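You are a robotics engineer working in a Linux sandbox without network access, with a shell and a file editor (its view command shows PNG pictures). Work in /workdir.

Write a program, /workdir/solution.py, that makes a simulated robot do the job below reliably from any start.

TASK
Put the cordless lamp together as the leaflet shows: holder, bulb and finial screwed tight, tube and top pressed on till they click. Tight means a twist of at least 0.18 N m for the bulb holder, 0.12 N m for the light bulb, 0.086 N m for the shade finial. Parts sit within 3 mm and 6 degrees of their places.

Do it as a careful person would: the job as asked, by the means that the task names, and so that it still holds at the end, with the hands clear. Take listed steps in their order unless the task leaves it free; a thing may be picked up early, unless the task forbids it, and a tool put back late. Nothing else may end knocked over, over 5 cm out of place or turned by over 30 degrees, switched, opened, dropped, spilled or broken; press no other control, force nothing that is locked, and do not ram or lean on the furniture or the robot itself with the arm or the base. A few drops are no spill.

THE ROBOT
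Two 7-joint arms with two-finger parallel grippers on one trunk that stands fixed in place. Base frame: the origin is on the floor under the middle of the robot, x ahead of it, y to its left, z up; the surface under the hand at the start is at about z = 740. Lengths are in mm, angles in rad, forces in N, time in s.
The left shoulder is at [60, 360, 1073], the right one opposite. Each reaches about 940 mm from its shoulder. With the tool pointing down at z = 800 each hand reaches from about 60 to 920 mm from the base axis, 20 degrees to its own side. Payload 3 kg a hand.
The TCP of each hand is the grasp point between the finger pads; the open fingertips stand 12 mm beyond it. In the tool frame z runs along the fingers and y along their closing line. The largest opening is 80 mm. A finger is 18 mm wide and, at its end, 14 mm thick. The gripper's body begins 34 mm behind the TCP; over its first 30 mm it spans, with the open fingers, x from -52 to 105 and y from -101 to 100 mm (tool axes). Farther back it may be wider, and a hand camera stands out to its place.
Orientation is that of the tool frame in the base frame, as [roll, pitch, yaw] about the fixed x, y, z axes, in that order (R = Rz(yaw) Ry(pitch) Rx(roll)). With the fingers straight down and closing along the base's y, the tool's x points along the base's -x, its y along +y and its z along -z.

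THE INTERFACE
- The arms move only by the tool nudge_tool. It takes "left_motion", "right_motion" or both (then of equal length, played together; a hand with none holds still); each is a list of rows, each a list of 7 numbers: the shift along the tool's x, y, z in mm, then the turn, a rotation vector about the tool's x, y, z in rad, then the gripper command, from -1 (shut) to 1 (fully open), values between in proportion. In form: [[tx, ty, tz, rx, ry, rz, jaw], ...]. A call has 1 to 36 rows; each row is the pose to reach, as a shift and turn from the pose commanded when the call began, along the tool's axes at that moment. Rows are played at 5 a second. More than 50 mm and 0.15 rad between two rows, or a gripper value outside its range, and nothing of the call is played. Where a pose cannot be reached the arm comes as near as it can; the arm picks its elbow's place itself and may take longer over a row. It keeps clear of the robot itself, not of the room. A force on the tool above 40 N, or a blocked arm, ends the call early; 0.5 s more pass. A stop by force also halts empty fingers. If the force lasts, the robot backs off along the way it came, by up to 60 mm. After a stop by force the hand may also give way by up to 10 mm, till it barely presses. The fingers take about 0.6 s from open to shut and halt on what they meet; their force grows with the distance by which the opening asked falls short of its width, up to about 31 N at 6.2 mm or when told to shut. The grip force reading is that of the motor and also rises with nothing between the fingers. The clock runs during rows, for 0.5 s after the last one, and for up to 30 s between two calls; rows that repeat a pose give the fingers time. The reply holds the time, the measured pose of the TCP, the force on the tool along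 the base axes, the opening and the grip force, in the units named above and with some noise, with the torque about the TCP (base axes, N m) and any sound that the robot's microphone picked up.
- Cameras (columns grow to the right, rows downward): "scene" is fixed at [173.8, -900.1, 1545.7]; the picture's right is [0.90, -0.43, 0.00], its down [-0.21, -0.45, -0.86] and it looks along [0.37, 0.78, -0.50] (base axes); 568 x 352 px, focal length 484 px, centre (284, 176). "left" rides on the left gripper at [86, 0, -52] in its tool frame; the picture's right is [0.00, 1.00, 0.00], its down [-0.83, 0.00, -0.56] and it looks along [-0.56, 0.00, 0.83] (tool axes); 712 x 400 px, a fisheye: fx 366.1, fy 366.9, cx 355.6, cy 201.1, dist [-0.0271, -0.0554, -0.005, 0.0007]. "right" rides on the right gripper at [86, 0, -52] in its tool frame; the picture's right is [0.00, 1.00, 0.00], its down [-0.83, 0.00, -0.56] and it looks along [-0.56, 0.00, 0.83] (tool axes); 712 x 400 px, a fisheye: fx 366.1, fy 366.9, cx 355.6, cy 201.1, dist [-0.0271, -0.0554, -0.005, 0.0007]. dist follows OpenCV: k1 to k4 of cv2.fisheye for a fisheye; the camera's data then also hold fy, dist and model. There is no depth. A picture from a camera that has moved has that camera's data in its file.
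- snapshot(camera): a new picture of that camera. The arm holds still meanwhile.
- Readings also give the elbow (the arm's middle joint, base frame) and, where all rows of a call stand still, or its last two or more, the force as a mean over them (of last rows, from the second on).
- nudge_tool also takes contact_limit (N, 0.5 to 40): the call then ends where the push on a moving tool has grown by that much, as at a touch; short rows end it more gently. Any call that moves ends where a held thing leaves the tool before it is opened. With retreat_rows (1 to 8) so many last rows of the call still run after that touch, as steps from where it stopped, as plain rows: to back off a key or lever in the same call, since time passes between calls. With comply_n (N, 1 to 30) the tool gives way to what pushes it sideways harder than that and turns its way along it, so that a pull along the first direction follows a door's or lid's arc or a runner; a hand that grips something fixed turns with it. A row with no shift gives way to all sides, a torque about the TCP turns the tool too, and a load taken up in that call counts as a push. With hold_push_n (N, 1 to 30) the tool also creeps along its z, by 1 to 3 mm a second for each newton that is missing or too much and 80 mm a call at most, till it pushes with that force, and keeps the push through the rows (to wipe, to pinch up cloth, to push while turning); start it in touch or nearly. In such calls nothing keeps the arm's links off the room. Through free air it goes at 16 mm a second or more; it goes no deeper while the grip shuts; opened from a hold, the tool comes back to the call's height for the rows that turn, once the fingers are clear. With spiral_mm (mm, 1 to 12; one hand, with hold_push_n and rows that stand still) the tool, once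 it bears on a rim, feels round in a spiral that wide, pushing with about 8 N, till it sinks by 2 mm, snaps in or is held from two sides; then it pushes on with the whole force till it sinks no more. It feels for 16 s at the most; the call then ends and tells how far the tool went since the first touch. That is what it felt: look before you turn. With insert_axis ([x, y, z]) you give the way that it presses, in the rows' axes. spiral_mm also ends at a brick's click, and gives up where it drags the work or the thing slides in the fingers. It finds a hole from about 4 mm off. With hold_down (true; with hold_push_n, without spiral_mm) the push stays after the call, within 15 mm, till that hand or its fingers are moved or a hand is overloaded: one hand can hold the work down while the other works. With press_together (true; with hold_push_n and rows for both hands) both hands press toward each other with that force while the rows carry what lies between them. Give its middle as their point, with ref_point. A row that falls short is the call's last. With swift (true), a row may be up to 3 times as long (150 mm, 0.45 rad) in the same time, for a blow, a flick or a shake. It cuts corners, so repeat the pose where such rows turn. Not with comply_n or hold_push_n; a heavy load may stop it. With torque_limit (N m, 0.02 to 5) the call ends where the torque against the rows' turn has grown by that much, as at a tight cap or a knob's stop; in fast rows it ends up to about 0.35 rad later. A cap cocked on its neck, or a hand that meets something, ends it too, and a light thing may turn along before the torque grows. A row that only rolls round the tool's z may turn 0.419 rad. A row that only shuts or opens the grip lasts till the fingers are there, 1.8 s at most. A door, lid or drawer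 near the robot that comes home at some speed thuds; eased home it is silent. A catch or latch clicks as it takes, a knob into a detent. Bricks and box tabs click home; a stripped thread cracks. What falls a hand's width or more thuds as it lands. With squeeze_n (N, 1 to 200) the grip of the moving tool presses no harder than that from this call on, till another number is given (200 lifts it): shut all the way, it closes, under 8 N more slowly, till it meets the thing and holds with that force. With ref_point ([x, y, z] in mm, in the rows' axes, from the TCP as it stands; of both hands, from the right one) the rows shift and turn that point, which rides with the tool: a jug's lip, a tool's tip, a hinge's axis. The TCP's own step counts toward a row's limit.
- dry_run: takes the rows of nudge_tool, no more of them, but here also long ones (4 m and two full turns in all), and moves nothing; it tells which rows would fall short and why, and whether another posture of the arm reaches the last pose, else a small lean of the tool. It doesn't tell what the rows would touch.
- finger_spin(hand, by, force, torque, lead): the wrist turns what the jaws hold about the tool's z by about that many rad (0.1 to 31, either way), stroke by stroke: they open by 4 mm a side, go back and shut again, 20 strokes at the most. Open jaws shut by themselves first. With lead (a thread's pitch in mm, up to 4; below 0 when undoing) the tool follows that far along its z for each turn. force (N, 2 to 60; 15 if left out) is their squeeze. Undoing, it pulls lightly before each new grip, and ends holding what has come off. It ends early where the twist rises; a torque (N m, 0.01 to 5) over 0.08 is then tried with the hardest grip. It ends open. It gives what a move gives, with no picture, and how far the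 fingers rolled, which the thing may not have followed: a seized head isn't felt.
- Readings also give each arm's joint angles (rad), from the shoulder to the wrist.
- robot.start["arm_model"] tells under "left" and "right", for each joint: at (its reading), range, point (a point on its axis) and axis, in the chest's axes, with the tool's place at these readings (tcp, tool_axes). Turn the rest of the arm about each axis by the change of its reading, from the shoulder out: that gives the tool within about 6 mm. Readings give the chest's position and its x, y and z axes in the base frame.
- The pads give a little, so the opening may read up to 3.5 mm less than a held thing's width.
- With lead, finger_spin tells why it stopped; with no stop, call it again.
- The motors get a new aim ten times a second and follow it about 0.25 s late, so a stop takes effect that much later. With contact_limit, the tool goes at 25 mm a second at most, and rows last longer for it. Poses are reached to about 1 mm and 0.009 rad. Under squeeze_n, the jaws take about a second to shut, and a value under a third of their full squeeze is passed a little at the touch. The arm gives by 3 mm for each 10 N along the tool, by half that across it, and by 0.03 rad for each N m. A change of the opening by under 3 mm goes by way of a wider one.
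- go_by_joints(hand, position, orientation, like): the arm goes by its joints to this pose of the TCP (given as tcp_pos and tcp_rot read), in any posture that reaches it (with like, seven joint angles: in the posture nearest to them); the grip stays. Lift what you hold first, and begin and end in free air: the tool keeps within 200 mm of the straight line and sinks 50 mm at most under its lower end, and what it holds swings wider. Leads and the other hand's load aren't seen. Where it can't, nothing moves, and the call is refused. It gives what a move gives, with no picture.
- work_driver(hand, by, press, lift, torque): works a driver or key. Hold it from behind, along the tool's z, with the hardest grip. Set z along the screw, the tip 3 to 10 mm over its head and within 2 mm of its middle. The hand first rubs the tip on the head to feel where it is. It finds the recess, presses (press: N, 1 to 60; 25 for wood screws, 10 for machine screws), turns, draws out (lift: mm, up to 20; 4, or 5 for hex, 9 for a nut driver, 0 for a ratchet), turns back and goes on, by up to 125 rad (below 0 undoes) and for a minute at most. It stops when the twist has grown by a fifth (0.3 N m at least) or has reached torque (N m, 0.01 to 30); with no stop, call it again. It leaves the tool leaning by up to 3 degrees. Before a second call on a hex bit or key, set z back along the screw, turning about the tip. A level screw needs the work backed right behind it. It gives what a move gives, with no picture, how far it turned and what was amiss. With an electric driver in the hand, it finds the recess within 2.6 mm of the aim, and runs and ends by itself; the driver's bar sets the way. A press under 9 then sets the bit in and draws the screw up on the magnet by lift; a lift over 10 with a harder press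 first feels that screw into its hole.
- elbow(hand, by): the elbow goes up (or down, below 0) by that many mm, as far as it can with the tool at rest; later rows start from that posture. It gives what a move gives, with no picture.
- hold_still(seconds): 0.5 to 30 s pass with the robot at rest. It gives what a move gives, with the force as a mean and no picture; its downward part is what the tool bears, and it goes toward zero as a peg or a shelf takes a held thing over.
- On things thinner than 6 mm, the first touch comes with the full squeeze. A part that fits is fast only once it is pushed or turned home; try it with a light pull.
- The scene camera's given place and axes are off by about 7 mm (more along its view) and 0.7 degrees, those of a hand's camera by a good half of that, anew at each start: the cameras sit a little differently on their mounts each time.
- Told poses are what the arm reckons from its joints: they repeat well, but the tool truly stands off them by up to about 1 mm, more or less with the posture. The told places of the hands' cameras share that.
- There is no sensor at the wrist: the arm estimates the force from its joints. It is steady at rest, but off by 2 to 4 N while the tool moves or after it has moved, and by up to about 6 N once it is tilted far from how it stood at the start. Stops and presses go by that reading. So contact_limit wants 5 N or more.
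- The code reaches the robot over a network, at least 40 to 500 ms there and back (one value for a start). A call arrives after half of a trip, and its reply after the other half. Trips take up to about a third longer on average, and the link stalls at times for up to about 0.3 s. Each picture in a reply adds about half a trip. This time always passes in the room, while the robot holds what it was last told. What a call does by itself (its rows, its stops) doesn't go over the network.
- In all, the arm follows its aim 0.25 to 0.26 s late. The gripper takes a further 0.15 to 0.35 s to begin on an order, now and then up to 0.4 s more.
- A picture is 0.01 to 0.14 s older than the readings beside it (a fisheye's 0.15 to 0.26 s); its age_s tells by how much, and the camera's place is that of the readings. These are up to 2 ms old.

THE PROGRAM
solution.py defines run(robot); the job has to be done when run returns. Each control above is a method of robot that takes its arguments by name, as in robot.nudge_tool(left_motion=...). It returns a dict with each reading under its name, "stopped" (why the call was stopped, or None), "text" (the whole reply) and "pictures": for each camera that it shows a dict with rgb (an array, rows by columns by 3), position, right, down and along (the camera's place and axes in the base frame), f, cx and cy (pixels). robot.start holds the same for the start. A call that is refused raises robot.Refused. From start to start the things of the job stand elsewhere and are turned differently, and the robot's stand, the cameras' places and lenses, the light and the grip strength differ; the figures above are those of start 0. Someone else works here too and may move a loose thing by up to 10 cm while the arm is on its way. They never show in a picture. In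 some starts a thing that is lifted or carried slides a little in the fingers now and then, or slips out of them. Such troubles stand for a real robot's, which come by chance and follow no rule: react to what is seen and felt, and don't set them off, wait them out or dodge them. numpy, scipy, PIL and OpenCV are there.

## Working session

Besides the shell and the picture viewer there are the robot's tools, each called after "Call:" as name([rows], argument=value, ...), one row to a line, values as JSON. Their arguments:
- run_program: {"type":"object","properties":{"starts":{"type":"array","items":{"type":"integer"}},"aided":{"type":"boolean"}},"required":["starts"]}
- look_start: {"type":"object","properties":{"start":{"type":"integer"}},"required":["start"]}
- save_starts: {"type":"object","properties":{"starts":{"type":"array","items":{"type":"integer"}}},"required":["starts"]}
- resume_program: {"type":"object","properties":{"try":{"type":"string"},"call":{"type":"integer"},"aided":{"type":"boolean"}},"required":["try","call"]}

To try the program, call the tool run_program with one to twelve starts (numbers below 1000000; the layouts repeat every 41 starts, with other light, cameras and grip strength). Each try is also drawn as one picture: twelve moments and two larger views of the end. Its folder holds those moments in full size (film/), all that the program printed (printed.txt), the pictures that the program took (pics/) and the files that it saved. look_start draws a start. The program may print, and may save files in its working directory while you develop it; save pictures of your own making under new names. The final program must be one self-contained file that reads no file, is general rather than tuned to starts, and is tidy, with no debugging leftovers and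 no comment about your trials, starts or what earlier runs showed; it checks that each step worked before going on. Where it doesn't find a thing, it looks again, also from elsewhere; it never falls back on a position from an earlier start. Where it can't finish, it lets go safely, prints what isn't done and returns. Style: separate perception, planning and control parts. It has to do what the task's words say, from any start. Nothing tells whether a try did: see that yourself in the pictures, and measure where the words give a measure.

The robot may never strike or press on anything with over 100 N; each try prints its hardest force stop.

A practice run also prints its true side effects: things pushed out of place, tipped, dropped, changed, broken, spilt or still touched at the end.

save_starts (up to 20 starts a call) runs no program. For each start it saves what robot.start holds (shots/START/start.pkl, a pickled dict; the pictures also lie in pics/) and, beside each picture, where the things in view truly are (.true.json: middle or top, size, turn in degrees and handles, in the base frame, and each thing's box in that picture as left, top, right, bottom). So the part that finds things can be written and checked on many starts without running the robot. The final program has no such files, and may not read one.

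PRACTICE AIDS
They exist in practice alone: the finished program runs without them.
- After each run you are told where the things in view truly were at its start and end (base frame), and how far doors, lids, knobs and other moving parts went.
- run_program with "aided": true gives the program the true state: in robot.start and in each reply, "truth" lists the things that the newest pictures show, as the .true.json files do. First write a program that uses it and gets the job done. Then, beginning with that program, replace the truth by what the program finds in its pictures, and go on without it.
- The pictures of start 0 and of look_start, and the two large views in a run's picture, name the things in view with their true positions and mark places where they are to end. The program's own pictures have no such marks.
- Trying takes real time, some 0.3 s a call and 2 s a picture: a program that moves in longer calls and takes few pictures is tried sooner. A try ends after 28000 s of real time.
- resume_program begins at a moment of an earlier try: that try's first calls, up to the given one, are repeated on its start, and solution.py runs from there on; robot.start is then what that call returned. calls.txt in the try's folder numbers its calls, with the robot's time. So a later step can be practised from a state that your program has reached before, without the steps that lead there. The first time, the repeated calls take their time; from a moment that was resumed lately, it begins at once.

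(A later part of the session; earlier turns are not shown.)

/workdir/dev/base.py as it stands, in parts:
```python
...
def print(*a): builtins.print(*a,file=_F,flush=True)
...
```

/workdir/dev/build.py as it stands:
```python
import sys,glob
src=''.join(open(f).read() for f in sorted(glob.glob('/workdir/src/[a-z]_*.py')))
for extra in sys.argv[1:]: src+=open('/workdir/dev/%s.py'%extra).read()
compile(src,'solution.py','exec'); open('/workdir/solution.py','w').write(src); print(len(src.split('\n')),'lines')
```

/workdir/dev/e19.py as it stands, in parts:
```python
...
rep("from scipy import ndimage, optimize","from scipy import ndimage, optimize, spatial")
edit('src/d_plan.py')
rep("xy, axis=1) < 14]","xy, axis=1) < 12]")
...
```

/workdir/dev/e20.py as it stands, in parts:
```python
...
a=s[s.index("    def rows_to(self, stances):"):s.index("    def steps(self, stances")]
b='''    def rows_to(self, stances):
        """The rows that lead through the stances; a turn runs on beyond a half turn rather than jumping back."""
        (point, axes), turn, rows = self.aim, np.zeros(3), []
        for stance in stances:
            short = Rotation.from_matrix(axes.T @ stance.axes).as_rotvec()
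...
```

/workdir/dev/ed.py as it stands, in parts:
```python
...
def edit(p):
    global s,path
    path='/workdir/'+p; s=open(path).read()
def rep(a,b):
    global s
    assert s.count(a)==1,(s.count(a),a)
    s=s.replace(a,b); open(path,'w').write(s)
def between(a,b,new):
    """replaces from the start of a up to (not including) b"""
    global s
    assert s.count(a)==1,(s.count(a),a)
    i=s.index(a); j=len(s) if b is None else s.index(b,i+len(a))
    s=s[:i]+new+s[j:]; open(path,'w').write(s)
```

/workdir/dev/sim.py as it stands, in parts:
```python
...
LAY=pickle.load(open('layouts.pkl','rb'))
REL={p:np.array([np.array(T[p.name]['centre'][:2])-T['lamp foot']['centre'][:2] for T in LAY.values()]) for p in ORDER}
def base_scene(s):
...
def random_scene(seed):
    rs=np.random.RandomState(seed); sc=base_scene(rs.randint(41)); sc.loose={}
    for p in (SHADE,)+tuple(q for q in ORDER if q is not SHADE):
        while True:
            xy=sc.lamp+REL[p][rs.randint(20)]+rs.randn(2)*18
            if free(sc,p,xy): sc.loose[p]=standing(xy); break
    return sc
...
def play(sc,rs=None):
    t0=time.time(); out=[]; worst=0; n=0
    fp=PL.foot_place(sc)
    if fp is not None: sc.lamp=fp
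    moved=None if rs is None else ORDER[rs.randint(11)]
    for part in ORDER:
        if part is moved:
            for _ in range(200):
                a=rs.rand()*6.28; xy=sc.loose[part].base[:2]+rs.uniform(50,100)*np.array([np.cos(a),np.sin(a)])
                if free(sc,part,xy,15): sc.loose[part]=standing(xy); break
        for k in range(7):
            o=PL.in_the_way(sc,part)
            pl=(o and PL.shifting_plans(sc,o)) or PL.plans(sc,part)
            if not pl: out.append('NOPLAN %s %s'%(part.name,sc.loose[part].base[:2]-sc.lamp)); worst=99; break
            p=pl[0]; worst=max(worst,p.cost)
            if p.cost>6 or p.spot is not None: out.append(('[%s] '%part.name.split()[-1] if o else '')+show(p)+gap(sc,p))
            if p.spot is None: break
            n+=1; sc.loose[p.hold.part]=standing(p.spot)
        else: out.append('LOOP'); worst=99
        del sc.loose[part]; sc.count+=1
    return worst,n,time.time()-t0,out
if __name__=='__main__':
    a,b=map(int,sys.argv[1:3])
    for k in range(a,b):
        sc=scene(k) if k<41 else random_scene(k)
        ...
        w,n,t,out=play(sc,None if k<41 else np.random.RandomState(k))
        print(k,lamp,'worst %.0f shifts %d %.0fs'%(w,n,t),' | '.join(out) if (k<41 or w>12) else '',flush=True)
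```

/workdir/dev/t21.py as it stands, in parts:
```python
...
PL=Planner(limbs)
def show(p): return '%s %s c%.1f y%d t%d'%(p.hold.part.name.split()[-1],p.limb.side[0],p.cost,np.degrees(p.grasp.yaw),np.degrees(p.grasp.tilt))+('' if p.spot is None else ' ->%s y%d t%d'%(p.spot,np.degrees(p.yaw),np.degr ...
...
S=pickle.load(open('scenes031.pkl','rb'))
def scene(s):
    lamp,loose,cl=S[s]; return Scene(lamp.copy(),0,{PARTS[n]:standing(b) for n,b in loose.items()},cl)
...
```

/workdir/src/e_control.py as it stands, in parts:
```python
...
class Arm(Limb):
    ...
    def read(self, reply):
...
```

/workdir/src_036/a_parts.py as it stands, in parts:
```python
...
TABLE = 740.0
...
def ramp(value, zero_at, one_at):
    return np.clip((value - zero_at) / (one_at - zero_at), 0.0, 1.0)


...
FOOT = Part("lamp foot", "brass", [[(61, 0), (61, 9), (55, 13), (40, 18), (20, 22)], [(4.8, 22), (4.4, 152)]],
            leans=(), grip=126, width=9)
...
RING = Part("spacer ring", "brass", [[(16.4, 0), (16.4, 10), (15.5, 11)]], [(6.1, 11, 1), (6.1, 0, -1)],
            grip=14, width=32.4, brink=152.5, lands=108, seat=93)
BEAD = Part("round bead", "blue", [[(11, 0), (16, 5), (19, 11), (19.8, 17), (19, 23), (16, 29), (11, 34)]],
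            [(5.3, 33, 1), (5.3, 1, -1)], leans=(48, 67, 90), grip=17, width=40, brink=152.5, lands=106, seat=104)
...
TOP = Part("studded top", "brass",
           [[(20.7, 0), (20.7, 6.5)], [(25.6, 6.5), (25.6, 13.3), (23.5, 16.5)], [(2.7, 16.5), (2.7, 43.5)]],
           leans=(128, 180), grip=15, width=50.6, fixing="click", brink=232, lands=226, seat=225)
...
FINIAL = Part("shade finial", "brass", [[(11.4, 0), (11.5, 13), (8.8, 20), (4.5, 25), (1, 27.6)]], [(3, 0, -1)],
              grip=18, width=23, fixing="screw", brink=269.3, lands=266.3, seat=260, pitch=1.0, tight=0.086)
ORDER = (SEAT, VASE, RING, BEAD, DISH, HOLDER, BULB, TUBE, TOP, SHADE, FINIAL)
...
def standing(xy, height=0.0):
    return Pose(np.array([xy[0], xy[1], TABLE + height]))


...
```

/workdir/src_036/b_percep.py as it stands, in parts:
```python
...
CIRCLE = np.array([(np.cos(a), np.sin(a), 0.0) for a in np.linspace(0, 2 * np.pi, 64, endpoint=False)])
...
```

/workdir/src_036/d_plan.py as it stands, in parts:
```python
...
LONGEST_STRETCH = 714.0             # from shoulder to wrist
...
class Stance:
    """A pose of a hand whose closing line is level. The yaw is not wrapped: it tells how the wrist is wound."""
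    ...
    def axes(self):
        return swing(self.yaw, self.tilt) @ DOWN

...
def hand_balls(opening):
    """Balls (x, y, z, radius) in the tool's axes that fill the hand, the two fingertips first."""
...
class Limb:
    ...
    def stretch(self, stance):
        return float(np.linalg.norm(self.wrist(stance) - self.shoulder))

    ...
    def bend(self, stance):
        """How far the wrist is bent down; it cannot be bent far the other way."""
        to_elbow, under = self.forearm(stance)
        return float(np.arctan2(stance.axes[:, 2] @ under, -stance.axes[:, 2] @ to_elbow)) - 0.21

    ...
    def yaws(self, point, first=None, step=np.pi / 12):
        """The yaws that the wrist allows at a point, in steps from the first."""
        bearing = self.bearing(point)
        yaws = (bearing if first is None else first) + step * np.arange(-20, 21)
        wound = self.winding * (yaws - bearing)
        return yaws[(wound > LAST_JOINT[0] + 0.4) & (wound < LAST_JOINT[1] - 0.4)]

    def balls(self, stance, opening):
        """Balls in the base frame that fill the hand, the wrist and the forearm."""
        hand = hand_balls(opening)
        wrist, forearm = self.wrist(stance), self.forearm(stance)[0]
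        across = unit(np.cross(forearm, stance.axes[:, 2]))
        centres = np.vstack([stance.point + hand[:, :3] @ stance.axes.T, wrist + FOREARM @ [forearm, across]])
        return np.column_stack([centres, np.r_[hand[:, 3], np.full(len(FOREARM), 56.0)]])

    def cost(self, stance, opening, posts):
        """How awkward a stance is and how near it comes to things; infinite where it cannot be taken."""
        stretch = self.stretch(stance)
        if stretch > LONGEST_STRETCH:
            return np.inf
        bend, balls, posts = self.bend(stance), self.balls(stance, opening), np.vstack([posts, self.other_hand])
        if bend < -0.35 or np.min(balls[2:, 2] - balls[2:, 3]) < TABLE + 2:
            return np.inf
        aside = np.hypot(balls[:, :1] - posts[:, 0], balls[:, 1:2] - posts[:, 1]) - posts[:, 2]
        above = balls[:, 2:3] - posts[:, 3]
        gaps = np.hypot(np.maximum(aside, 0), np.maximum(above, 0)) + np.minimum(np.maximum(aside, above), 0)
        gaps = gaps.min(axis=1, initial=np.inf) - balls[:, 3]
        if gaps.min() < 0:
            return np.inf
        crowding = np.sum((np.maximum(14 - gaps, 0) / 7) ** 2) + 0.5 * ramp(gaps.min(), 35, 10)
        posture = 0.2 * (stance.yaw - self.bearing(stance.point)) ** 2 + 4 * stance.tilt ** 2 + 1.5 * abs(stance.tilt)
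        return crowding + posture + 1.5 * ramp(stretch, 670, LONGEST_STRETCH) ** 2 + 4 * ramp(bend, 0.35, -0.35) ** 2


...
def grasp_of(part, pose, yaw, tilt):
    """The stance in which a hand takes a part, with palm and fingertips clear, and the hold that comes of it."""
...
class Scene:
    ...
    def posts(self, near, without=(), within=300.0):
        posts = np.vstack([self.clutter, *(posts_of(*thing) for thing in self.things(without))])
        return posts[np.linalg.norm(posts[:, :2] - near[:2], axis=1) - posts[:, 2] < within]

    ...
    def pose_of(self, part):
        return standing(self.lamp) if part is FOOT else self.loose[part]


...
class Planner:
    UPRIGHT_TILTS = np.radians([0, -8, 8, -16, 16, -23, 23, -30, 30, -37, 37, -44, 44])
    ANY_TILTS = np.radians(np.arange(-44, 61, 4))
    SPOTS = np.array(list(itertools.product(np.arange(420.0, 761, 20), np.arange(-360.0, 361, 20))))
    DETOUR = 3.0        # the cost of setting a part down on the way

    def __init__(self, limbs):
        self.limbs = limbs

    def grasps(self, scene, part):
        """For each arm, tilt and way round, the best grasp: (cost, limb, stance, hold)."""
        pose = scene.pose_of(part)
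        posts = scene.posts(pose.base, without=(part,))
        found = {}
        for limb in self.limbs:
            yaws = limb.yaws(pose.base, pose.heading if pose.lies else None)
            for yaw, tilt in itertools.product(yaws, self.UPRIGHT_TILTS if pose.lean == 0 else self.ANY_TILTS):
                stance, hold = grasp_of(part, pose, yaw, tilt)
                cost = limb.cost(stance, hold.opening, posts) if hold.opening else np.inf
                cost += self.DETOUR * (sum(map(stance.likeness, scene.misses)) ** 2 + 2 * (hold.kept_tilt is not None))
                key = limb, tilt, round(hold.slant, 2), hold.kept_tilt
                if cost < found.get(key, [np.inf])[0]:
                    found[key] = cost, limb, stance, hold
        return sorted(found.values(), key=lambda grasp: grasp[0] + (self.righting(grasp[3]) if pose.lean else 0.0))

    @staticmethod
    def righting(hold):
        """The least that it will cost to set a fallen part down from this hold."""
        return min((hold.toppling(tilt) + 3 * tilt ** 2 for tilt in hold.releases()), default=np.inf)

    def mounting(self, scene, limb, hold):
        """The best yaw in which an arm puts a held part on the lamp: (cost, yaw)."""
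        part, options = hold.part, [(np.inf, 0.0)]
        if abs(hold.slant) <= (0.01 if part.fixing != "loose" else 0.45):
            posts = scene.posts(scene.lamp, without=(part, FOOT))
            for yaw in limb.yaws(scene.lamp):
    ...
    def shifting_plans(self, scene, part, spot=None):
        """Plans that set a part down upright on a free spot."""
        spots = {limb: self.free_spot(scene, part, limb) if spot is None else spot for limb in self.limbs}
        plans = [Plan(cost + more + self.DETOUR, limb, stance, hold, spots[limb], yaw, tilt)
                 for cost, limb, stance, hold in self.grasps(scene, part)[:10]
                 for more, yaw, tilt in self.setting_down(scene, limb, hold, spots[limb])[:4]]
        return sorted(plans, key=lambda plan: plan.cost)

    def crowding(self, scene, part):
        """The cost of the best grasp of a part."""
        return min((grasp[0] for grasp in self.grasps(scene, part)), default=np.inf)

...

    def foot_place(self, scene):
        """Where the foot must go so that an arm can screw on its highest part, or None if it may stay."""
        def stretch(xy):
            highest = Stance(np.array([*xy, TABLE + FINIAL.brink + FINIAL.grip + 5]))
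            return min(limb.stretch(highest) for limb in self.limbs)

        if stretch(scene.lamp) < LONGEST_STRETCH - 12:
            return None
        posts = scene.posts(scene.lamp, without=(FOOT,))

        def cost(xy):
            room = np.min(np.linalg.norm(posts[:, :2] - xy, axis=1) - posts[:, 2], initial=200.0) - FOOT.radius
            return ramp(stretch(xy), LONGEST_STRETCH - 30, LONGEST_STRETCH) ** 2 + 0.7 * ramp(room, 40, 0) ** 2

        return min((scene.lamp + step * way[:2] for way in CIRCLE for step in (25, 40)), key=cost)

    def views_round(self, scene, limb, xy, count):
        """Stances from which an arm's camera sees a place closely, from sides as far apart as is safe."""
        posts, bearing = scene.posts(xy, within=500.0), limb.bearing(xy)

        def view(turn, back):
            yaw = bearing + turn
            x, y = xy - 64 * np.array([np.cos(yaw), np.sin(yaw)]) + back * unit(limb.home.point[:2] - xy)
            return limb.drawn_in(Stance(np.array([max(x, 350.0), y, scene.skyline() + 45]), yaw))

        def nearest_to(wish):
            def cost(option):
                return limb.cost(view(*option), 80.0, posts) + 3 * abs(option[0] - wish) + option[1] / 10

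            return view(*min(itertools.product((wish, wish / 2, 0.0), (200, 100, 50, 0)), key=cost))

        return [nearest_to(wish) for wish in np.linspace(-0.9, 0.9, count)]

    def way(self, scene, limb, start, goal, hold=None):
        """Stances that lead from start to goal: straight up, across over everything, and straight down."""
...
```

```bash
cd /workdir; cat $(ls -d runs/*_start36 | tail -1)/out.txt | cut -c1-400
```

```text
   1.1 #1  . r 2  [ 558.5 -177.6 1113.7] F [-0.7, 0.4, -1.5] w 79.9 0.0 j0.27,-0.08,0.08 e-339  
   3.4 #2  . r go_by_joints  [ 359.7 -480.3 1090.4] F [0.3, -0.2, -0.6] w 79.9 0.0 j-0.39,-0.74,0.01 e-302  
   4.8 #3  . r 3  [ 359.7 -479.7 1059.3] F [0.6, -0.4, 1.2] w 79.9 0.1 j-0.38,-0.72,0.00 e-305  
   6.7 #4  . l 5  [ 399.8  329.8 1059.5] F [-0.6, 1.9, 1.2] w 79.9 0.1 j0.05,-0.65,0.04 e363  
   6.7 #4  plan(round bead left c12.0 <[931.4 271.1 760. ] y-171 t37> -> [460.  40.] y-9 t37) 15 every row is in reach
   6.7 #4  plan(round bead left c12.2 <[931.4 271.1 760. ] y-171 t37> -> [460.  40.] y-129 t37) 12 every row is in reach
   6.7 #4  plan(round bead left c13.9 <[931.4 271.1 759.9] y-171 t44> -> [460.  40.] y-69 t44) 13 every row is in reach
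   6.7 #4  plan(round bead left c14.1 <[931.4 271.1 759.9] y-171 t44> -> [460.  40.] y-129 t44) 12 every row is in reach
   6.7 #4  plan(shade finial right c15.0 <[836.4 -35.2 760.6] y203 t23> -> [ 460. -180.] y24 t23) 16 every row is in reach
   6.7 #4  plan(shade finial right c15.3 <[836.4 -35.2 760.6] y203 t23> -> [ 460. -180.] y-36 t23) 17 every row is in reach
   6.7 #4  plan(shade finial right c24.5 <[836.4 -35.2 760.9] y203 t30> -> [ 460. -180.] y54 t30) 15 every row is in reach
   6.7 #4  plan(shade finial right c24.6 <[836.4 -35.2 760.9] y203 t30> -> [ 460. -180.] y84 t30) 14 every row is in reach
  12.3 #5  . l 7  [ 600.4  200.  1049.3] F [0.6, 0.6, 0.6] w 79.9 0.1 j0.03,0.07,0.26 e335  
  12.3 #5  plan(round bead left c12.0 <[931.4 271.1 760. ] y-171 t37> -> [460.  40.] y-9 t37) 16 every row is in reach
  12.3 #5  plan(round bead left c13.9 <[931.4 271.1 759.9] y-171 t44> -> [460.  40.] y-69 t44) 14 every row is in reach
  15.3 #6  . l 6  [ 600.   200.6 1050.1] F [-0.2, 0.5, 0.7] w 79.9 0.0 j0.05,0.07,0.24 e335  
  15.3 #6  plan(round bead left c12.0 <[931.4 271.1 760. ] y-171 t37> -> [460.  40.] y-9 t37) 17 every row is in reach
  15.3 #6  plan(round bead left c13.9 <[931.4 271.1 759.9] y-171 t44> -> [460.  40.] y-69 t44) 15 every row is in reach
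```

```bash
cd /workdir/dev; cat > t53.py <<'E'
from t21 import *
rows=[]
for k in range(41):
    sc=scene(k); leaf=sc.clutter[:620]
    for p,q in sc.loose.items():
        xy=q.base[:2]
        others=min(np.linalg.norm(o.base[:2]-xy)-p.radius-r.radius for r,o in sc.loose.items() if r is not p)
        rows.append((k,p.name,xy,np.linalg.norm(xy-sc.lamp)-61-p.radius,(np.linalg.norm(leaf[:,:2]-xy,axis=1)-p.radius).min(),others,min(np.linalg.norm(xy-l.shoulder[:2]) for l in limbs),*(xy-sc.lamp)))
for i,name in enumerate(('foot gap','leaflet gap','others gap','reach')):
    v=sorted(rows,key=lambda r:r[3+i]*(-1 if i==3 else 1))[:10]; print(name,[(r[0],r[1].split()[-1],round(r[3+i])) for r in v])
for p in ORDER:
    R=np.array([r[7:] for r in rows if r[1]==p.name]); print(p.name,R.min(0).round(),R.max(0).round(),R.mean(0).round(),R.std(0).round())
print(sorted(set((round(S[k][0][0]/50-.56),round(S[k][0][1]/50)) for k in S)))
im=np.full((700,560,3),255,'u1'); px=lambda xy:(int(350-xy[1]/1.6)-70,int(260-xy[0]/1.0))
for r in rows: cv2.circle(im,px(r[7:]),3,tuple(int(c) for c in np.random.RandomState([p.name for p in ORDER].index(r[1])).randint(0,220,3)),-1)
for k in range(41): sc=scene(k); cv2.line(im,px(sc.clutter[0,:2]-sc.lamp),px(sc.clutter[30,:2]-sc.lamp),(0,0,0),1)
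cv2.imwrite('lay.png',im[:600])
E
python3 t53.py
```

```text
foot gap [(38, 'ring', 22), (26, 'top', 26), (35, 'finial', 27), (23, 'bulb', 28), (29, 'tube', 31), (9, 'tube', 32), (8, 'tube', 32), (10, 'holder', 33), (28, 'ring', 33), (20, 'bulb', 33)]
leaflet gap [(26, 'vase', 25), (7, 'ring', 25), (39, 'bulb', 26), (26, 'tube', 27), (32, 'vase', 27), (31, 'finial', 29), (9, 'tube', 29), (2, 'top', 29), (33, 'bead', 30), (11, 'finial', 33)]
others gap [(18, 'holder', 24), (18, 'tube', 24), (6, 'finial', 26), (6, 'shade', 26), (7, 'tube', 28), (7, 'shade', 28), (4, 'finial', 29), (4, 'shade', 29), (18, 'dish', 29), (18, 'disc', 29)]
reach [(36, 'bead', 876), (12, 'shade', 874), (32, 'holder', 868), (23, 'holder', 855), (9, 'tube', 854), (19, 'finial', 851), (2, 'top', 850), (11, 'finial', 848), (31, 'finial', 842), (32, 'vase', 831)]
seat disc [-248. -216.] [116. 456.] [-89. 160.] [104. 166.]
pear vase [-248.   51.] [193. 436.] [-13. 235.] [109.  91.]
spacer ring [-277.   15.] [199. 374.] [-52. 223.] [122.  99.]
round bead [-240. -168.] [204. 452.] [-31. 144.] [ 97. 171.]
gallery dish [-227.  -87.] [164. 460.] [-77. 214.] [105. 147.]
bulb holder [-277.  -28.] [198. 429.] [-43. 222.] [124. 109.]
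light bulb [-262. -365.] [121. 171.] [-94. -65.] [105. 145.]
opal tube [-301. -412.] [114. 169.] [-77. -96.] [123. 174.]
studded top [-275. -421.] [107.  69.] [-139. -175.] [ 95. 126.]
lamp shade [ -83. -364.] [ 197. -214.] [  53. -311.] [55. 34.]
shade finial [-290. -378.] [123.  61.] [ -92. -180.] [124. 105.]
[(13, -1), (13, 0), (13, 1), (13, 2), (13, 3), (14, -1), (14, 0), (14, 1), (14, 2), (14, 3), (15, -1), (15, 0), (15, 1), (15, 3)]
```

View /workdir/dev/lay.png

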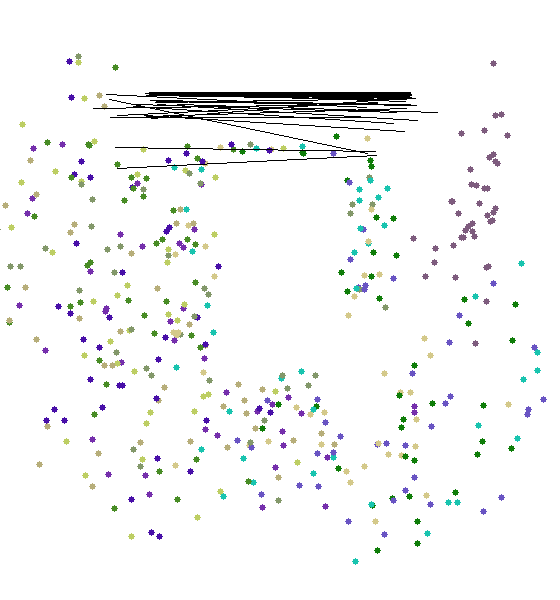

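```bash
cd /workdir/dev; python3 - <<'E'
s=open('sim.py').read()
s=s.replace("REL={p:np.array([np.array(T[p.name]['centre'][:2])-T['lamp foot']['centre'][:2] for T in LAY.values()]) for p in ORDER}",
"REL={p:np.array([S[k][1][p.name][:2]-S[k][0] for k in range(41)]) for p in ORDER}")
s=s.replace("REL[p][rs.randint(20)]","REL[p][rs.randint(41)]")
open('sim.py','w').write(s)
E
(timeout 560 python3 sim.py 100 140 > s1.txt & timeout 560 python3 sim.py 200 240 > s2.txt; wait); cat s1.txt s2.txt | wc -l; cat s1.txt s2.txt | awk '{for(i=1;i<=NF;i++) if($i=="worst" && $(i+1)>12) print}' | cut -c1-420
```

```text
76
110 [778. 150.] worst 14 shifts 5 15s disc l c14.0 y-146 t44 ->[640. 360.] y0 t44 | holder l c5.6 y7 t-16 ->[640. 360.] y-59 t-16 | tube r c3.0 y11 t0 ->[ 540. -120.] y26 t0 | shade r c4.9 y13 t-8 ->[ 520. -140.] y25 t-8 | finial r c3.8 y99 t0 ->[ 560. -100.] y27 t0
119 [730. 100.] worst 13 shifts 1 13s holder l c13.2 y-175 t37 ->[600. 360.] y0 t37 gap8(clutter,32)
127 [729. -51.] worst 99 shifts 0 14s NOPLAN spacer ring [98.74 20.29]
203 [729.  99.] worst 19 shifts 3 16s [disc] bead r c4.5 y54 t0 ->[ 480. -180.] y23 t0 | [disc] finial l c19.2 y39 t-23 ->[540. 320.] y-94 t-23 gap1(lamp,54) | holder l c4.2 y-14 t-8 ->[740. 360.] y0 t-8
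205 [730. 100.] worst 99 shifts 1 17s NOPLAN round bead [191.59 315.38] | tube r c4.4 y-36 t-8 ->[480. -80.] y3 t-8 | NOPLAN shade finial [108.76 -28.9 ]
237 [730. 100.] worst 99 shifts 1 18s tube r c3.0 y6 t0 ->[ 500. -160.] y24 t0 | NOPLAN shade finial [118.68 -27.73]
```

```bash
cd /workdir/dev; cat > t54.py <<'E'
from sim import *
def gaps(limb,st,op,posts):
    B=limb.balls(st,op); aside=np.hypot(B[:,:1]-posts[:,0],B[:,1:2]-posts[:,1])-posts[:,2]; above=B[:,2:3]-posts[:,3]
    g=(np.hypot(np.maximum(aside,0),np.maximum(above,0))+np.minimum(np.maximum(aside,above),0))-B[:,3:4]
    i,j=np.unravel_index(g.argmin(),g.shape); return g.min(),i,posts[j],np.min(B[2:,2]-B[2:,3])-TABLE
def best(sc,part,back=0,lim=714,ys=3,ts=2,alone=True):
    pose=sc.loose[part]; s2=replace(sc,loose={part:pose}) if alone else sc; posts=s2.posts(pose.base,without=(part,)); out=[]
    for l in limbs:
        if np.linalg.norm(pose.base[:2]-l.shoulder[:2])>900: continue
        for y in l.yaws(pose.base,step=np.radians(15))[:,None]+np.radians(np.arange(0,15,ys)):
          for yaw in y:
            for t in np.radians(np.arange(-50,61,ts)):
                st,h=grasp_of(part,pose,yaw,t); st.point=st.point-back*st.axes[:,2]
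                if l.stretch(st)>lim or l.bend(st)<-0.35: continue
                g,i,po,low=gaps(l,st,h.opening,posts)
                if low>=2: out.append((g,l.side,np.degrees(yaw),np.degrees(t),i,po[3]-TABLE))
    return '%.0f %s y%.0f t%.0f ball%d top%.0f'%max(out) if out else 'none'
if __name__=='__main__':
  for k,part in ((127,RING),(205,BEAD),(205,FINIAL),(237,FINIAL),(203,FINIAL),(31,FINIAL),(36,BEAD),(2,TOP),(11,FINIAL)):
    sc=scene(k) if k<41 else random_scene(k)
    if k==127: sc.loose[RING]=standing(sc.lamp+[98.7,20.3])
    print(k,part.name,sc.loose[part].base[:2],sc.lamp,'|',best(sc,part),'|',best(sc,part,0,719),'|',best(sc,part,6,719),flush=True)
  print(hand_balls(50.)[[0,2,4,6,41,42,50,51,54,55,56,57,61]])
E
python3 t54.py
```

```text
127 spacer ring [827.53 -30.27] [728.83 -50.57] | 1 left y-204 t26 ball54 top152 | 3 left y-204 t24 ball58 top152 | 5 right y197 t12 ball63 top152
205 round bead [921.13 415.45] [729.54 100.07] | 5 left y-17 t-28 ball6 top68 | 18 left y-26 t-28 ball6 top68 | 38 left y-35 t-30 ball7 top68
205 shade finial [838.3   71.17] [729.54 100.07] | 1 left y37 t-26 ball63 top152 | 3 left y40 t-26 ball54 top152 | 6 left y34 t-22 ball64 top152
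237 shade finial [848.22  72.34] [729.54 100.07] | -4 left y-143 t38 ball6 top22 | -1 left y-140 t34 ball63 top152 | 4 left y-143 t26 ball41 top68
203 shade finial [833.1   78.29] [729.27  99.34] | 3 left y40 t-22 ball54 top152 | 4 left y19 t-10 ball64 top152 | 10 left y22 t-10 ball6 top68
31 shade finial [836.35 -35.21] [728.49   0.77] | 7 right y197 t28 ball7 top21 | 7 right y197 t28 ball7 top21 | 12 right y11 t-14 ball62 top152
36 round bead [931.39 271.05] [727.76 -51.18] | 22 left y-186 t50 ball41 top68 | 22 left y-186 t50 ball41 top68 | 26 left y-24 t-30 ball6 top68
2 studded top [836.43  14.3 ] [729.54 100.07] | 14 right y14 t-26 ball41 top20 | 15 right y14 t-24 ball41 top20 | 22 right y14 t-22 ball41 top20
11 shade finial [852.32  57.2 ] [729.02 148.39] | 5 left y-156 t30 ball62 top152 | 9 left y-153 t28 ball6 top19 | 14 left y-153 t28 ball50 top108
[[   0.  -32.    3.    9.]
 [   0.  -34.  -12.   11.]
 [   0.  -42.  -26.   12.]
 [ -47.  -96.  -39.    5.]
 [  32.   96.  -39.    5.]
 [  55.  -25.  -39.    5.]
 [ 100.   25.  -39.    5.]
 [  -5.  -63.  -75.   38.]
 [  -5.   63.  -75.   38.]
 [  80.    0.  -68.   30.]
 [  58.    0. -120.   34.]
 [   0.    0. -115.   54.]
 [   0.    0. -235.   54.]]
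```

```bash
cd /workdir/dev; cat > e21.py <<'E'
from ed import *
edit('src/d_plan.py')
rep("step * np.arange(-20, 21)","step * np.arange(-48, 49)")
between("    UPRIGHT_TILTS = ","    SPOTS = ","")
between("    def grasps(self, scene, part):","    @staticmethod\n    def righting",'''    def grasps(self, scene, part):
        """The ways to take a part, the best first: (cost, limb, stance, hold). In a tight place more are tried."""
        found = self.best_grasps(scene, part, 1)
        if all(cost > 2 * self.DETOUR for cost, *_ in found):
            found = self.best_grasps(scene, part, 2)
        fallen = scene.pose_of(part).lean > 0
        return sorted(found, key=lambda grasp: grasp[0] + (self.righting(grasp[3]) if fallen else 0.0))

    def best_grasps(self, scene, part, fineness):
        """For each arm, tilt and way round, the best grasp on a grid of yaws and tilts."""
        pose = scene.pose_of(part)
        posts = scene.posts(pose.base, without=(part,))
        tilts = np.arange(-44, 61, 4) if pose.lean else np.linspace(-45, 45, 12 * fineness + 1)
        found = {}
        for limb in self.limbs:
            yaws = limb.yaws(pose.base, pose.heading if pose.lies else None, np.pi / 12 / fineness)
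            for yaw, tilt in itertools.product(yaws, np.radians(tilts)):
                stance, hold = grasp_of(part, pose, yaw, tilt)
                cost = limb.cost(stance, hold.opening, posts) if hold.opening else np.inf
                cost += self.DETOUR * (sum(map(stance.likeness, scene.misses)) ** 2 + 2 * (hold.kept_tilt is not None))
                key = limb, tilt, round(hold.slant, 2), hold.kept_tilt
                if cost < found.get(key, [np.inf])[0]:
                    found[key] = cost, limb, stance, hold
        return found.values()

''')
between("    def foot_place(self, scene):","    def views_round",'''    def foot_place(self, scene):
        """Where the foot must go so that an arm reaches the lamp's top and no part is hemmed in, or None if it may stay."""
        def stretch(xy):
            highest = Stance(np.array([*xy, TABLE + FINIAL.brink + FINIAL.grip + 5]))
            return min(limb.stretch(highest) for limb in self.limbs)

        def hemming(xy, part):
            return self.crowding(replace(scene, lamp=xy, loose={part: scene.loose[part]}), part)

        hemmed = [part for part, pose in scene.loose.items() if np.linalg.norm(pose.base[:2] - scene.lamp) < 200
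                  and hemming(scene.lamp, part) > 4 * self.DETOUR]
        if stretch(scene.lamp) < LONGEST_STRETCH - 12 and not hemmed:
            return None
        posts = scene.posts(scene.lamp, without=(FOOT,))

        def cost(xy):
            room = np.min(np.linalg.norm(posts[:, :2] - xy, axis=1) - posts[:, 2], initial=200.0) - FOOT.radius
            return (ramp(stretch(xy), LONGEST_STRETCH - 30, LONGEST_STRETCH) ** 2 + 0.7 * ramp(room, 40, 0) ** 2
                    + 0.9 * max((ramp(hemming(xy, part), 0, 7 * self.DETOUR) for part in hemmed), default=0.0))

        return min((scene.lamp + step * way[:2] for way in CIRCLE[::4] for step in (25, 40)), key=cost)

''')
E
python3 e21.py; python3 - <<'E'
s=open('sim.py').read()
s=s.replace("    if fp is not None: sc.lamp=fp\n","""    if fp is not None:
        blocking=[p.name for p,q in sc.loose.items() if np.linalg.norm(q.base[:2]-fp)<FOOT.radius+p.radius+12]
        pl=PL.shifting_plans(sc,FOOT,fp); out.append('FOOT %s %s %s %.0fs'%((fp-sc.lamp).round(),blocking,show(pl[0]) if pl else 'NOPLAN',time.time()-t0))
        if not pl and not blocking: worst=98
        for b in blocking:
            pl=PL.shifting_plans(sc,PARTS[b])
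            if pl: sc.loose[PARTS[b]]=standing(pl[0].spot)
            else: worst=97
        sc.lamp=fp
""")
s=s.replace("    a,b=map(int,sys.argv[1:3])\n    for k in range(a,b):","    a,b=sys.argv[1],sys.argv[-1]\n    for k in (map(int,a.split(',')) if ',' in a else range(int(a),int(b))):").replace("if (k<41 or w>12) else ''","if (k<41 or w>12 or ',' in a) else ''")
open('sim.py','w').write(s)
E
(python3 sim.py 127,205,237,203,110,119 > s1.txt & python3 sim.py 31,36,2,11,10,19,23,35 > s2.txt; wait); cat s1.txt s2.txt | cut -c1-500
```

```text
127 [729. -51.] worst 9 shifts 1 39s FOOT [-15. -37.] [] foot r c3.0 y24 t0 ->[713.53 -87.52] y22 t0 19s | [disc] ring l c8.5 y-26 t-26 ->[ 440. -100.] y39 t-26
205 [730. 100.] worst 99 shifts 2 34s FOOT [ 0. 40.] [] foot l c3.0 y-21 t0 ->[729.54 140.07] y-18 t0 14s | [disc] finial l c10.0 y32 t-26 ->[480. -20.] y47 t-26 gap6(clutter,6) | NOPLAN round bead [191.59 275.38] | tube r c4.5 y-36 t-7 ->[480. 100.] y107 t-7
237 [730. 100.] worst 15 shifts 2 33s FOOT [  0. -40.] [] foot l c3.0 y-21 t0 ->[729.54  60.07] y-24 t0 13s | [vase] finial l c14.9 y-200 t26 ->[740. 360.] y59 t26 gap5(lamp,65) | tube r c3.0 y6 t0 ->[ 500. -160.] y24 t0
203 [729.  99.] worst 16 shifts 2 25s [vase] finial l c16.5 y32 t-18 ->[700. 360.] y-59 t-18 gap0(lamp,64) | holder l c4.7 y-14 t-7 ->[560. 360.] y-59 t-7
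110 [778. 150.] worst 13 shifts 5 15s disc l c12.9 y-146 t41 ->[640. 360.] y0 t41 | holder l c5.6 y7 t-14 ->[640. 360.] y-59 t-14 | tube r c3.0 y11 t0 ->[ 540. -120.] y26 t0 | shade r c4.8 y13 t-14 ->[ 520. -140.] y-34 t-14 | finial r c3.8 y99 t0 ->[ 560. -100.] y27 t0
119 [730. 100.] worst 13 shifts 1 14s holder l c12.5 y-175 t33 ->[600. 360.] y0 t33 gap8(clutter,32)
31 [728.   1.] worst 13 shifts 1 20s [disc] finial r c13.2 y15 t-18 ->[ 460. -180.] y114 t-18 gap0(lamp,50)
36 [728. -51.] worst 11 shifts 2 19s bead l c11.3 y-178 t33 ->[460.  40.] y-8 t33 | tube l c4.4 y9 t-7 ->[540. 120.] y-26 t-7
2 [730. 100.] worst 11 shifts 2 44s top r c11.3 y10 t-26 ->[ 500. -140.] y-63 t-26 gap4(lamp,54) | finial l c4.4 y-1 t-7 ->[480.  20.] y-68 t-7
11 [729. 148.] worst 13 shifts 1 18s [disc] finial l c13.2 y-155 t29 ->[460.  20.] y-70 t29 gap5(lamp,62)
10 [678.  50.] worst 7 shifts 1 70s [shade] finial r c6.9 y20 t0 ->[ 500. -200.] y19 t0 gap2(shade,33)
19 [728. -48.] worst 10 shifts 1 15s [disc] finial l c9.5 y-24 t-22 ->[440.   0.] y46 t-22 gap4(clutter,14)
23 [778.  -1.] worst 7 shifts 1 13s FOOT [-37. -15.] [] foot r c3.8 y26 t-7 ->[741.44 -16.33] y26 t-7 1s | holder l c7.2 y3 t-22 ->[500.  60.] y-124 t-22
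35 [779.  49.] worst 7 shifts 4 19s FOOT [-23.  10.] [] foot l c3.5 y-23 t0 ->[756.22  58.69] y-23 t0 1s | [vase] finial r c7.2 y-36 t-7 ->[520. -60.] y3 t-7 gap7(tube,9) | bulb r c3.1 y4 t0 ->[ 480. -180.] y23 t0 | tube r c3.9 y17 t-7 ->[500.  80.] y74 t-7 | top r c3.5 y-19 t0 ->[ 460. -200.] y21 t0
```

```bash
cd /workdir/dev; cat > e22.py <<'E'
from ed import *
edit('src/d_plan.py')
rep("        crowding = np.sum((np.maximum(14 - gaps, 0) / 7) ** 2) + 0.5 * ramp(gaps.min(), 35, 10)\n",
"        crowding = np.sum((np.maximum(14 - gaps, 0) / 7) ** 2) + np.interp(gaps.min(), [0, 5, 10, 35], [8, 1, 0.5, 0])\n")
rep('''"""Where the foot must go so that an arm reaches the lamp's top and no part is hemmed in, or None if it may stay."""''',
'''"""Where the foot must go for an arm to reach the lamp's top and the parts beside it; None if it may stay."""''')
E
python3 e22.py; (timeout 570 python3 sim.py 0 21 > s1.txt & timeout 570 python3 sim.py 21 41 > s2.txt; wait); cat s1.txt s2.txt | cut -c1-330
```

```text
0 [778. 150.] worst 5 shifts 3 20s [vase] tube l c3.0 y-5 t0 ->[480. 160.] y-25 t0 | top r c4.5 y115 t0 ->[ 500. -160.] y24 t0 | shade r c5.1 y11 t-14 ->[ 480. -200.] y80 t-14
1 [779. -51.] worst 3 shifts 1 13s FOOT [-15. -37.] [] foot r c3.5 y23 t0 ->[763.54 -88.17] y21 t0 1s | holder l c3.0 y-8 t0 ->[560. 100.] y-27 t0
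2 [730. 100.] worst 13 shifts 2 45s top r c13.1 y10 t-26 ->[ 500. -140.] y-63 t-26 gap4(lamp,54) | finial l c4.4 y-1 t-7 ->[480.  20.] y-68 t-7
3 [679.   1.] worst 3 shifts 0 16s 
4 [679. -50.] worst 5 shifts 1 20s top r c5.4 y-42 t14 ->[ 480. -300.] y8 t14
5 [729.  99.] worst 4 shifts 2 26s [top] shade r c3.0 y15 t0 ->[ 480. -220.] y18 t0 | top r c4.2 y-35 t0 ->[480.  80.] y76 t0
6 [679.  49.] worst 4 shifts 1 16s finial r c4.2 y81 t-7 ->[ 720. -200.] y13 t-7
7 [679.  -0.] worst 7 shifts 1 30s [dish] finial r c7.5 y12 t11 ->[ 520. -360.] y29 t11 gap6(lamp,41)
8 [679. 150.] worst 2 shifts 0 16s 
9 [729. -51.] worst 8 shifts 1 20s [dish] tube r c7.5 y54 t-22 ->[500.  60.] y-16 t-22
10 [678.  50.] worst 7 shifts 1 78s [shade] finial r c6.8 y27 t-3 ->[ 500. -200.] y19 t-3 gap6(clutter,6)
11 [729. 148.] worst 14 shifts 1 18s [disc] finial l c13.7 y-155 t29 ->[460.  20.] y-70 t29 gap5(lamp,62)
12 [729. 100.] worst 8 shifts 4 26s [bulb] tube l c3.3 y-21 t0 ->[740. 360.] y0 t0 | bulb l c4.5 y-11 t-7 ->[580. 320.] y25 t-7 | shade r c7.9 y7 t-29 ->[ 480. -180.] y-66 t-29 | finial r c5.6 y100 t-14 ->[ 520. -140.] y115 t-14
13 [677. -51.] worst 1 shifts 0 14s 
14 [678. 149.] worst 1 shifts 0 12s 
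15 [679.  51.] worst 1 shifts 0 14s 
16 [679.   0.] worst 7 shifts 1 16s holder l c7.1 y-78 t-22 ->[700. 360.] y-59 t-22
17 [729.  98.] worst 3 shifts 1 22s [vase] tube l c3.1 y6 t0 ->[480. 360.] y0 t0
18 [678.  51.] worst 3 shifts 1 26s [holder] tube l c3.0 y-35 t0 ->[600. 300.] y-6 t0
19 [728. -48.] worst 9 shifts 1 16s [disc] finial l c8.7 y-24 t-26 ->[440.   0.] y46 t-26 gap8(clutter,14)
20 [678.  50.] worst 5 shifts 1 25s [vase] bulb l c4.6 y-22 t-7 ->[580. 300.] y-36 t-7
21 [678. 100.] worst 4 shifts 2 77s [shade] shade r c3.0 y16 t0 ->[ 480. -200.] y20 t0 | [shade] finial r c4.3 y8 t-7 ->[440.   0.] y-46 t-7
22 [730.  49.] worst 2 shifts 0 13s 
23 [778.  -1.] worst 7 shifts 1 13s FOOT [-37. -15.] [] foot r c3.8 y26 t-7 ->[741.44 -16.33] y26 t-7 1s | holder l c7.2 y3 t-22 ->[500.  60.] y-124 t-22
24 [678. -51.] worst 4 shifts 1 21s [vase] finial r c4.3 y5 t0 ->[420. -80.] y37 t0
25 [679.  -1.] worst 5 shifts 2 24s top r c4.6 y35 t7 ->[ 520. -280.] y-20 t7 gap9(clutter,39) | finial r c4.4 y7 t-7 ->[ 600. -280.] y8 t-7
26 [679.  99.] worst 2 shifts 0 18s 
27 [679. -50.] worst 3 shifts 0 16s 
28 [679. 150.] worst 8 shifts 3 52s [vase] ring l c7.6 y0 t7 ->[500. 360.] y0 t7 gap6(lamp,55) | [tube] finial r c4.1 y49 t7 ->[ 500. -120.] y28 t7 | top r c5.3 y-15 t-7 ->[440.   0.] y-16 t-7
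29 [679.   0.] worst 2 shifts 0 17s 
30 [678. 149.] worst 3 shifts 0 19s 
31 [728.   1.] worst 15 shifts 1 19s [disc] finial r c15.1 y202 t26 ->[ 460. -180.] y24 t26 gap5(lamp,51)
32 [729.  -0.] worst 9 shifts 1 14s holder l c9.0 y-17 t-29 ->[480.  60.] y-125 t-29
33 [679.  50.] worst 3 shifts 0 20s 
34 [728. 151.] worst 5 shifts 2 19s tube r c5.3 y26 t-14 ->[460. -60.] y-23 t-14 | finial r c3.5 y115 t0 ->[ 540. -120.] y26 t0
35 [779.  49.] worst 7 shifts 4 18s FOOT [-23.  10.] [] foot l c3.5 y-23 t0 ->[756.22  58.69] y-23 t0 1s | [vase] finial r c7.4 y-36 t-7 ->[520. -60.] y3 t-7 gap7(tube,9) | bulb r c3.1 y4 t0 ->[ 480. -180.] y23 t0 | tube r c3.9 y17 t-7 ->[500.  80.] y74 t-7 | top r c3.5 y-19 t0 ->[ 460. -200.] y21 t0
36 [728. -51.] worst 11 shifts 2 18s bead l c11.3 y-178 t33 ->[460.  40.] y-8 t33 | tube l c4.4 y9 t-7 ->[540. 120.] y-26 t-7
37 [679. 100.] worst 5 shifts 0 13s 
38 [780.  51.] worst 3 shifts 1 11s FOOT [-37. -15.] [] foot l c3.5 y-23 t0 ->[743.2   36.13] y-25 t0 1s | finial r c3.3 y9 t0 ->[ 500. -160.] y24 t0
39 [679. 150.] worst 8 shifts 5 80s [vase] holder l c8.0 y-1 t7 ->[540. 360.] y0 t7 gap5(lamp,55) | [bead] shade r c3.0 y18 t0 ->[ 420. -160.] y29 t0 | bulb r c5.6 y11 t-14 ->[440.  60.] y107 t-14 | tube r c3.1 y10 t0 ->[440.  60.] y77 t0 | top r c4.4 y-42 t7 ->[440.  60.] y17 t7
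40 [727. -50.] worst 4 shifts 1 18s holder l c4.4 y-13 t-7 ->[500.  60.] y-64 t-7
```

```bash
cd /workdir; awk 'length>120' src/*.py; python3 dev/unused.py; python3 dev/build.py hooks
```

```text
unused import time
unused arg _note s
1939 lines
```

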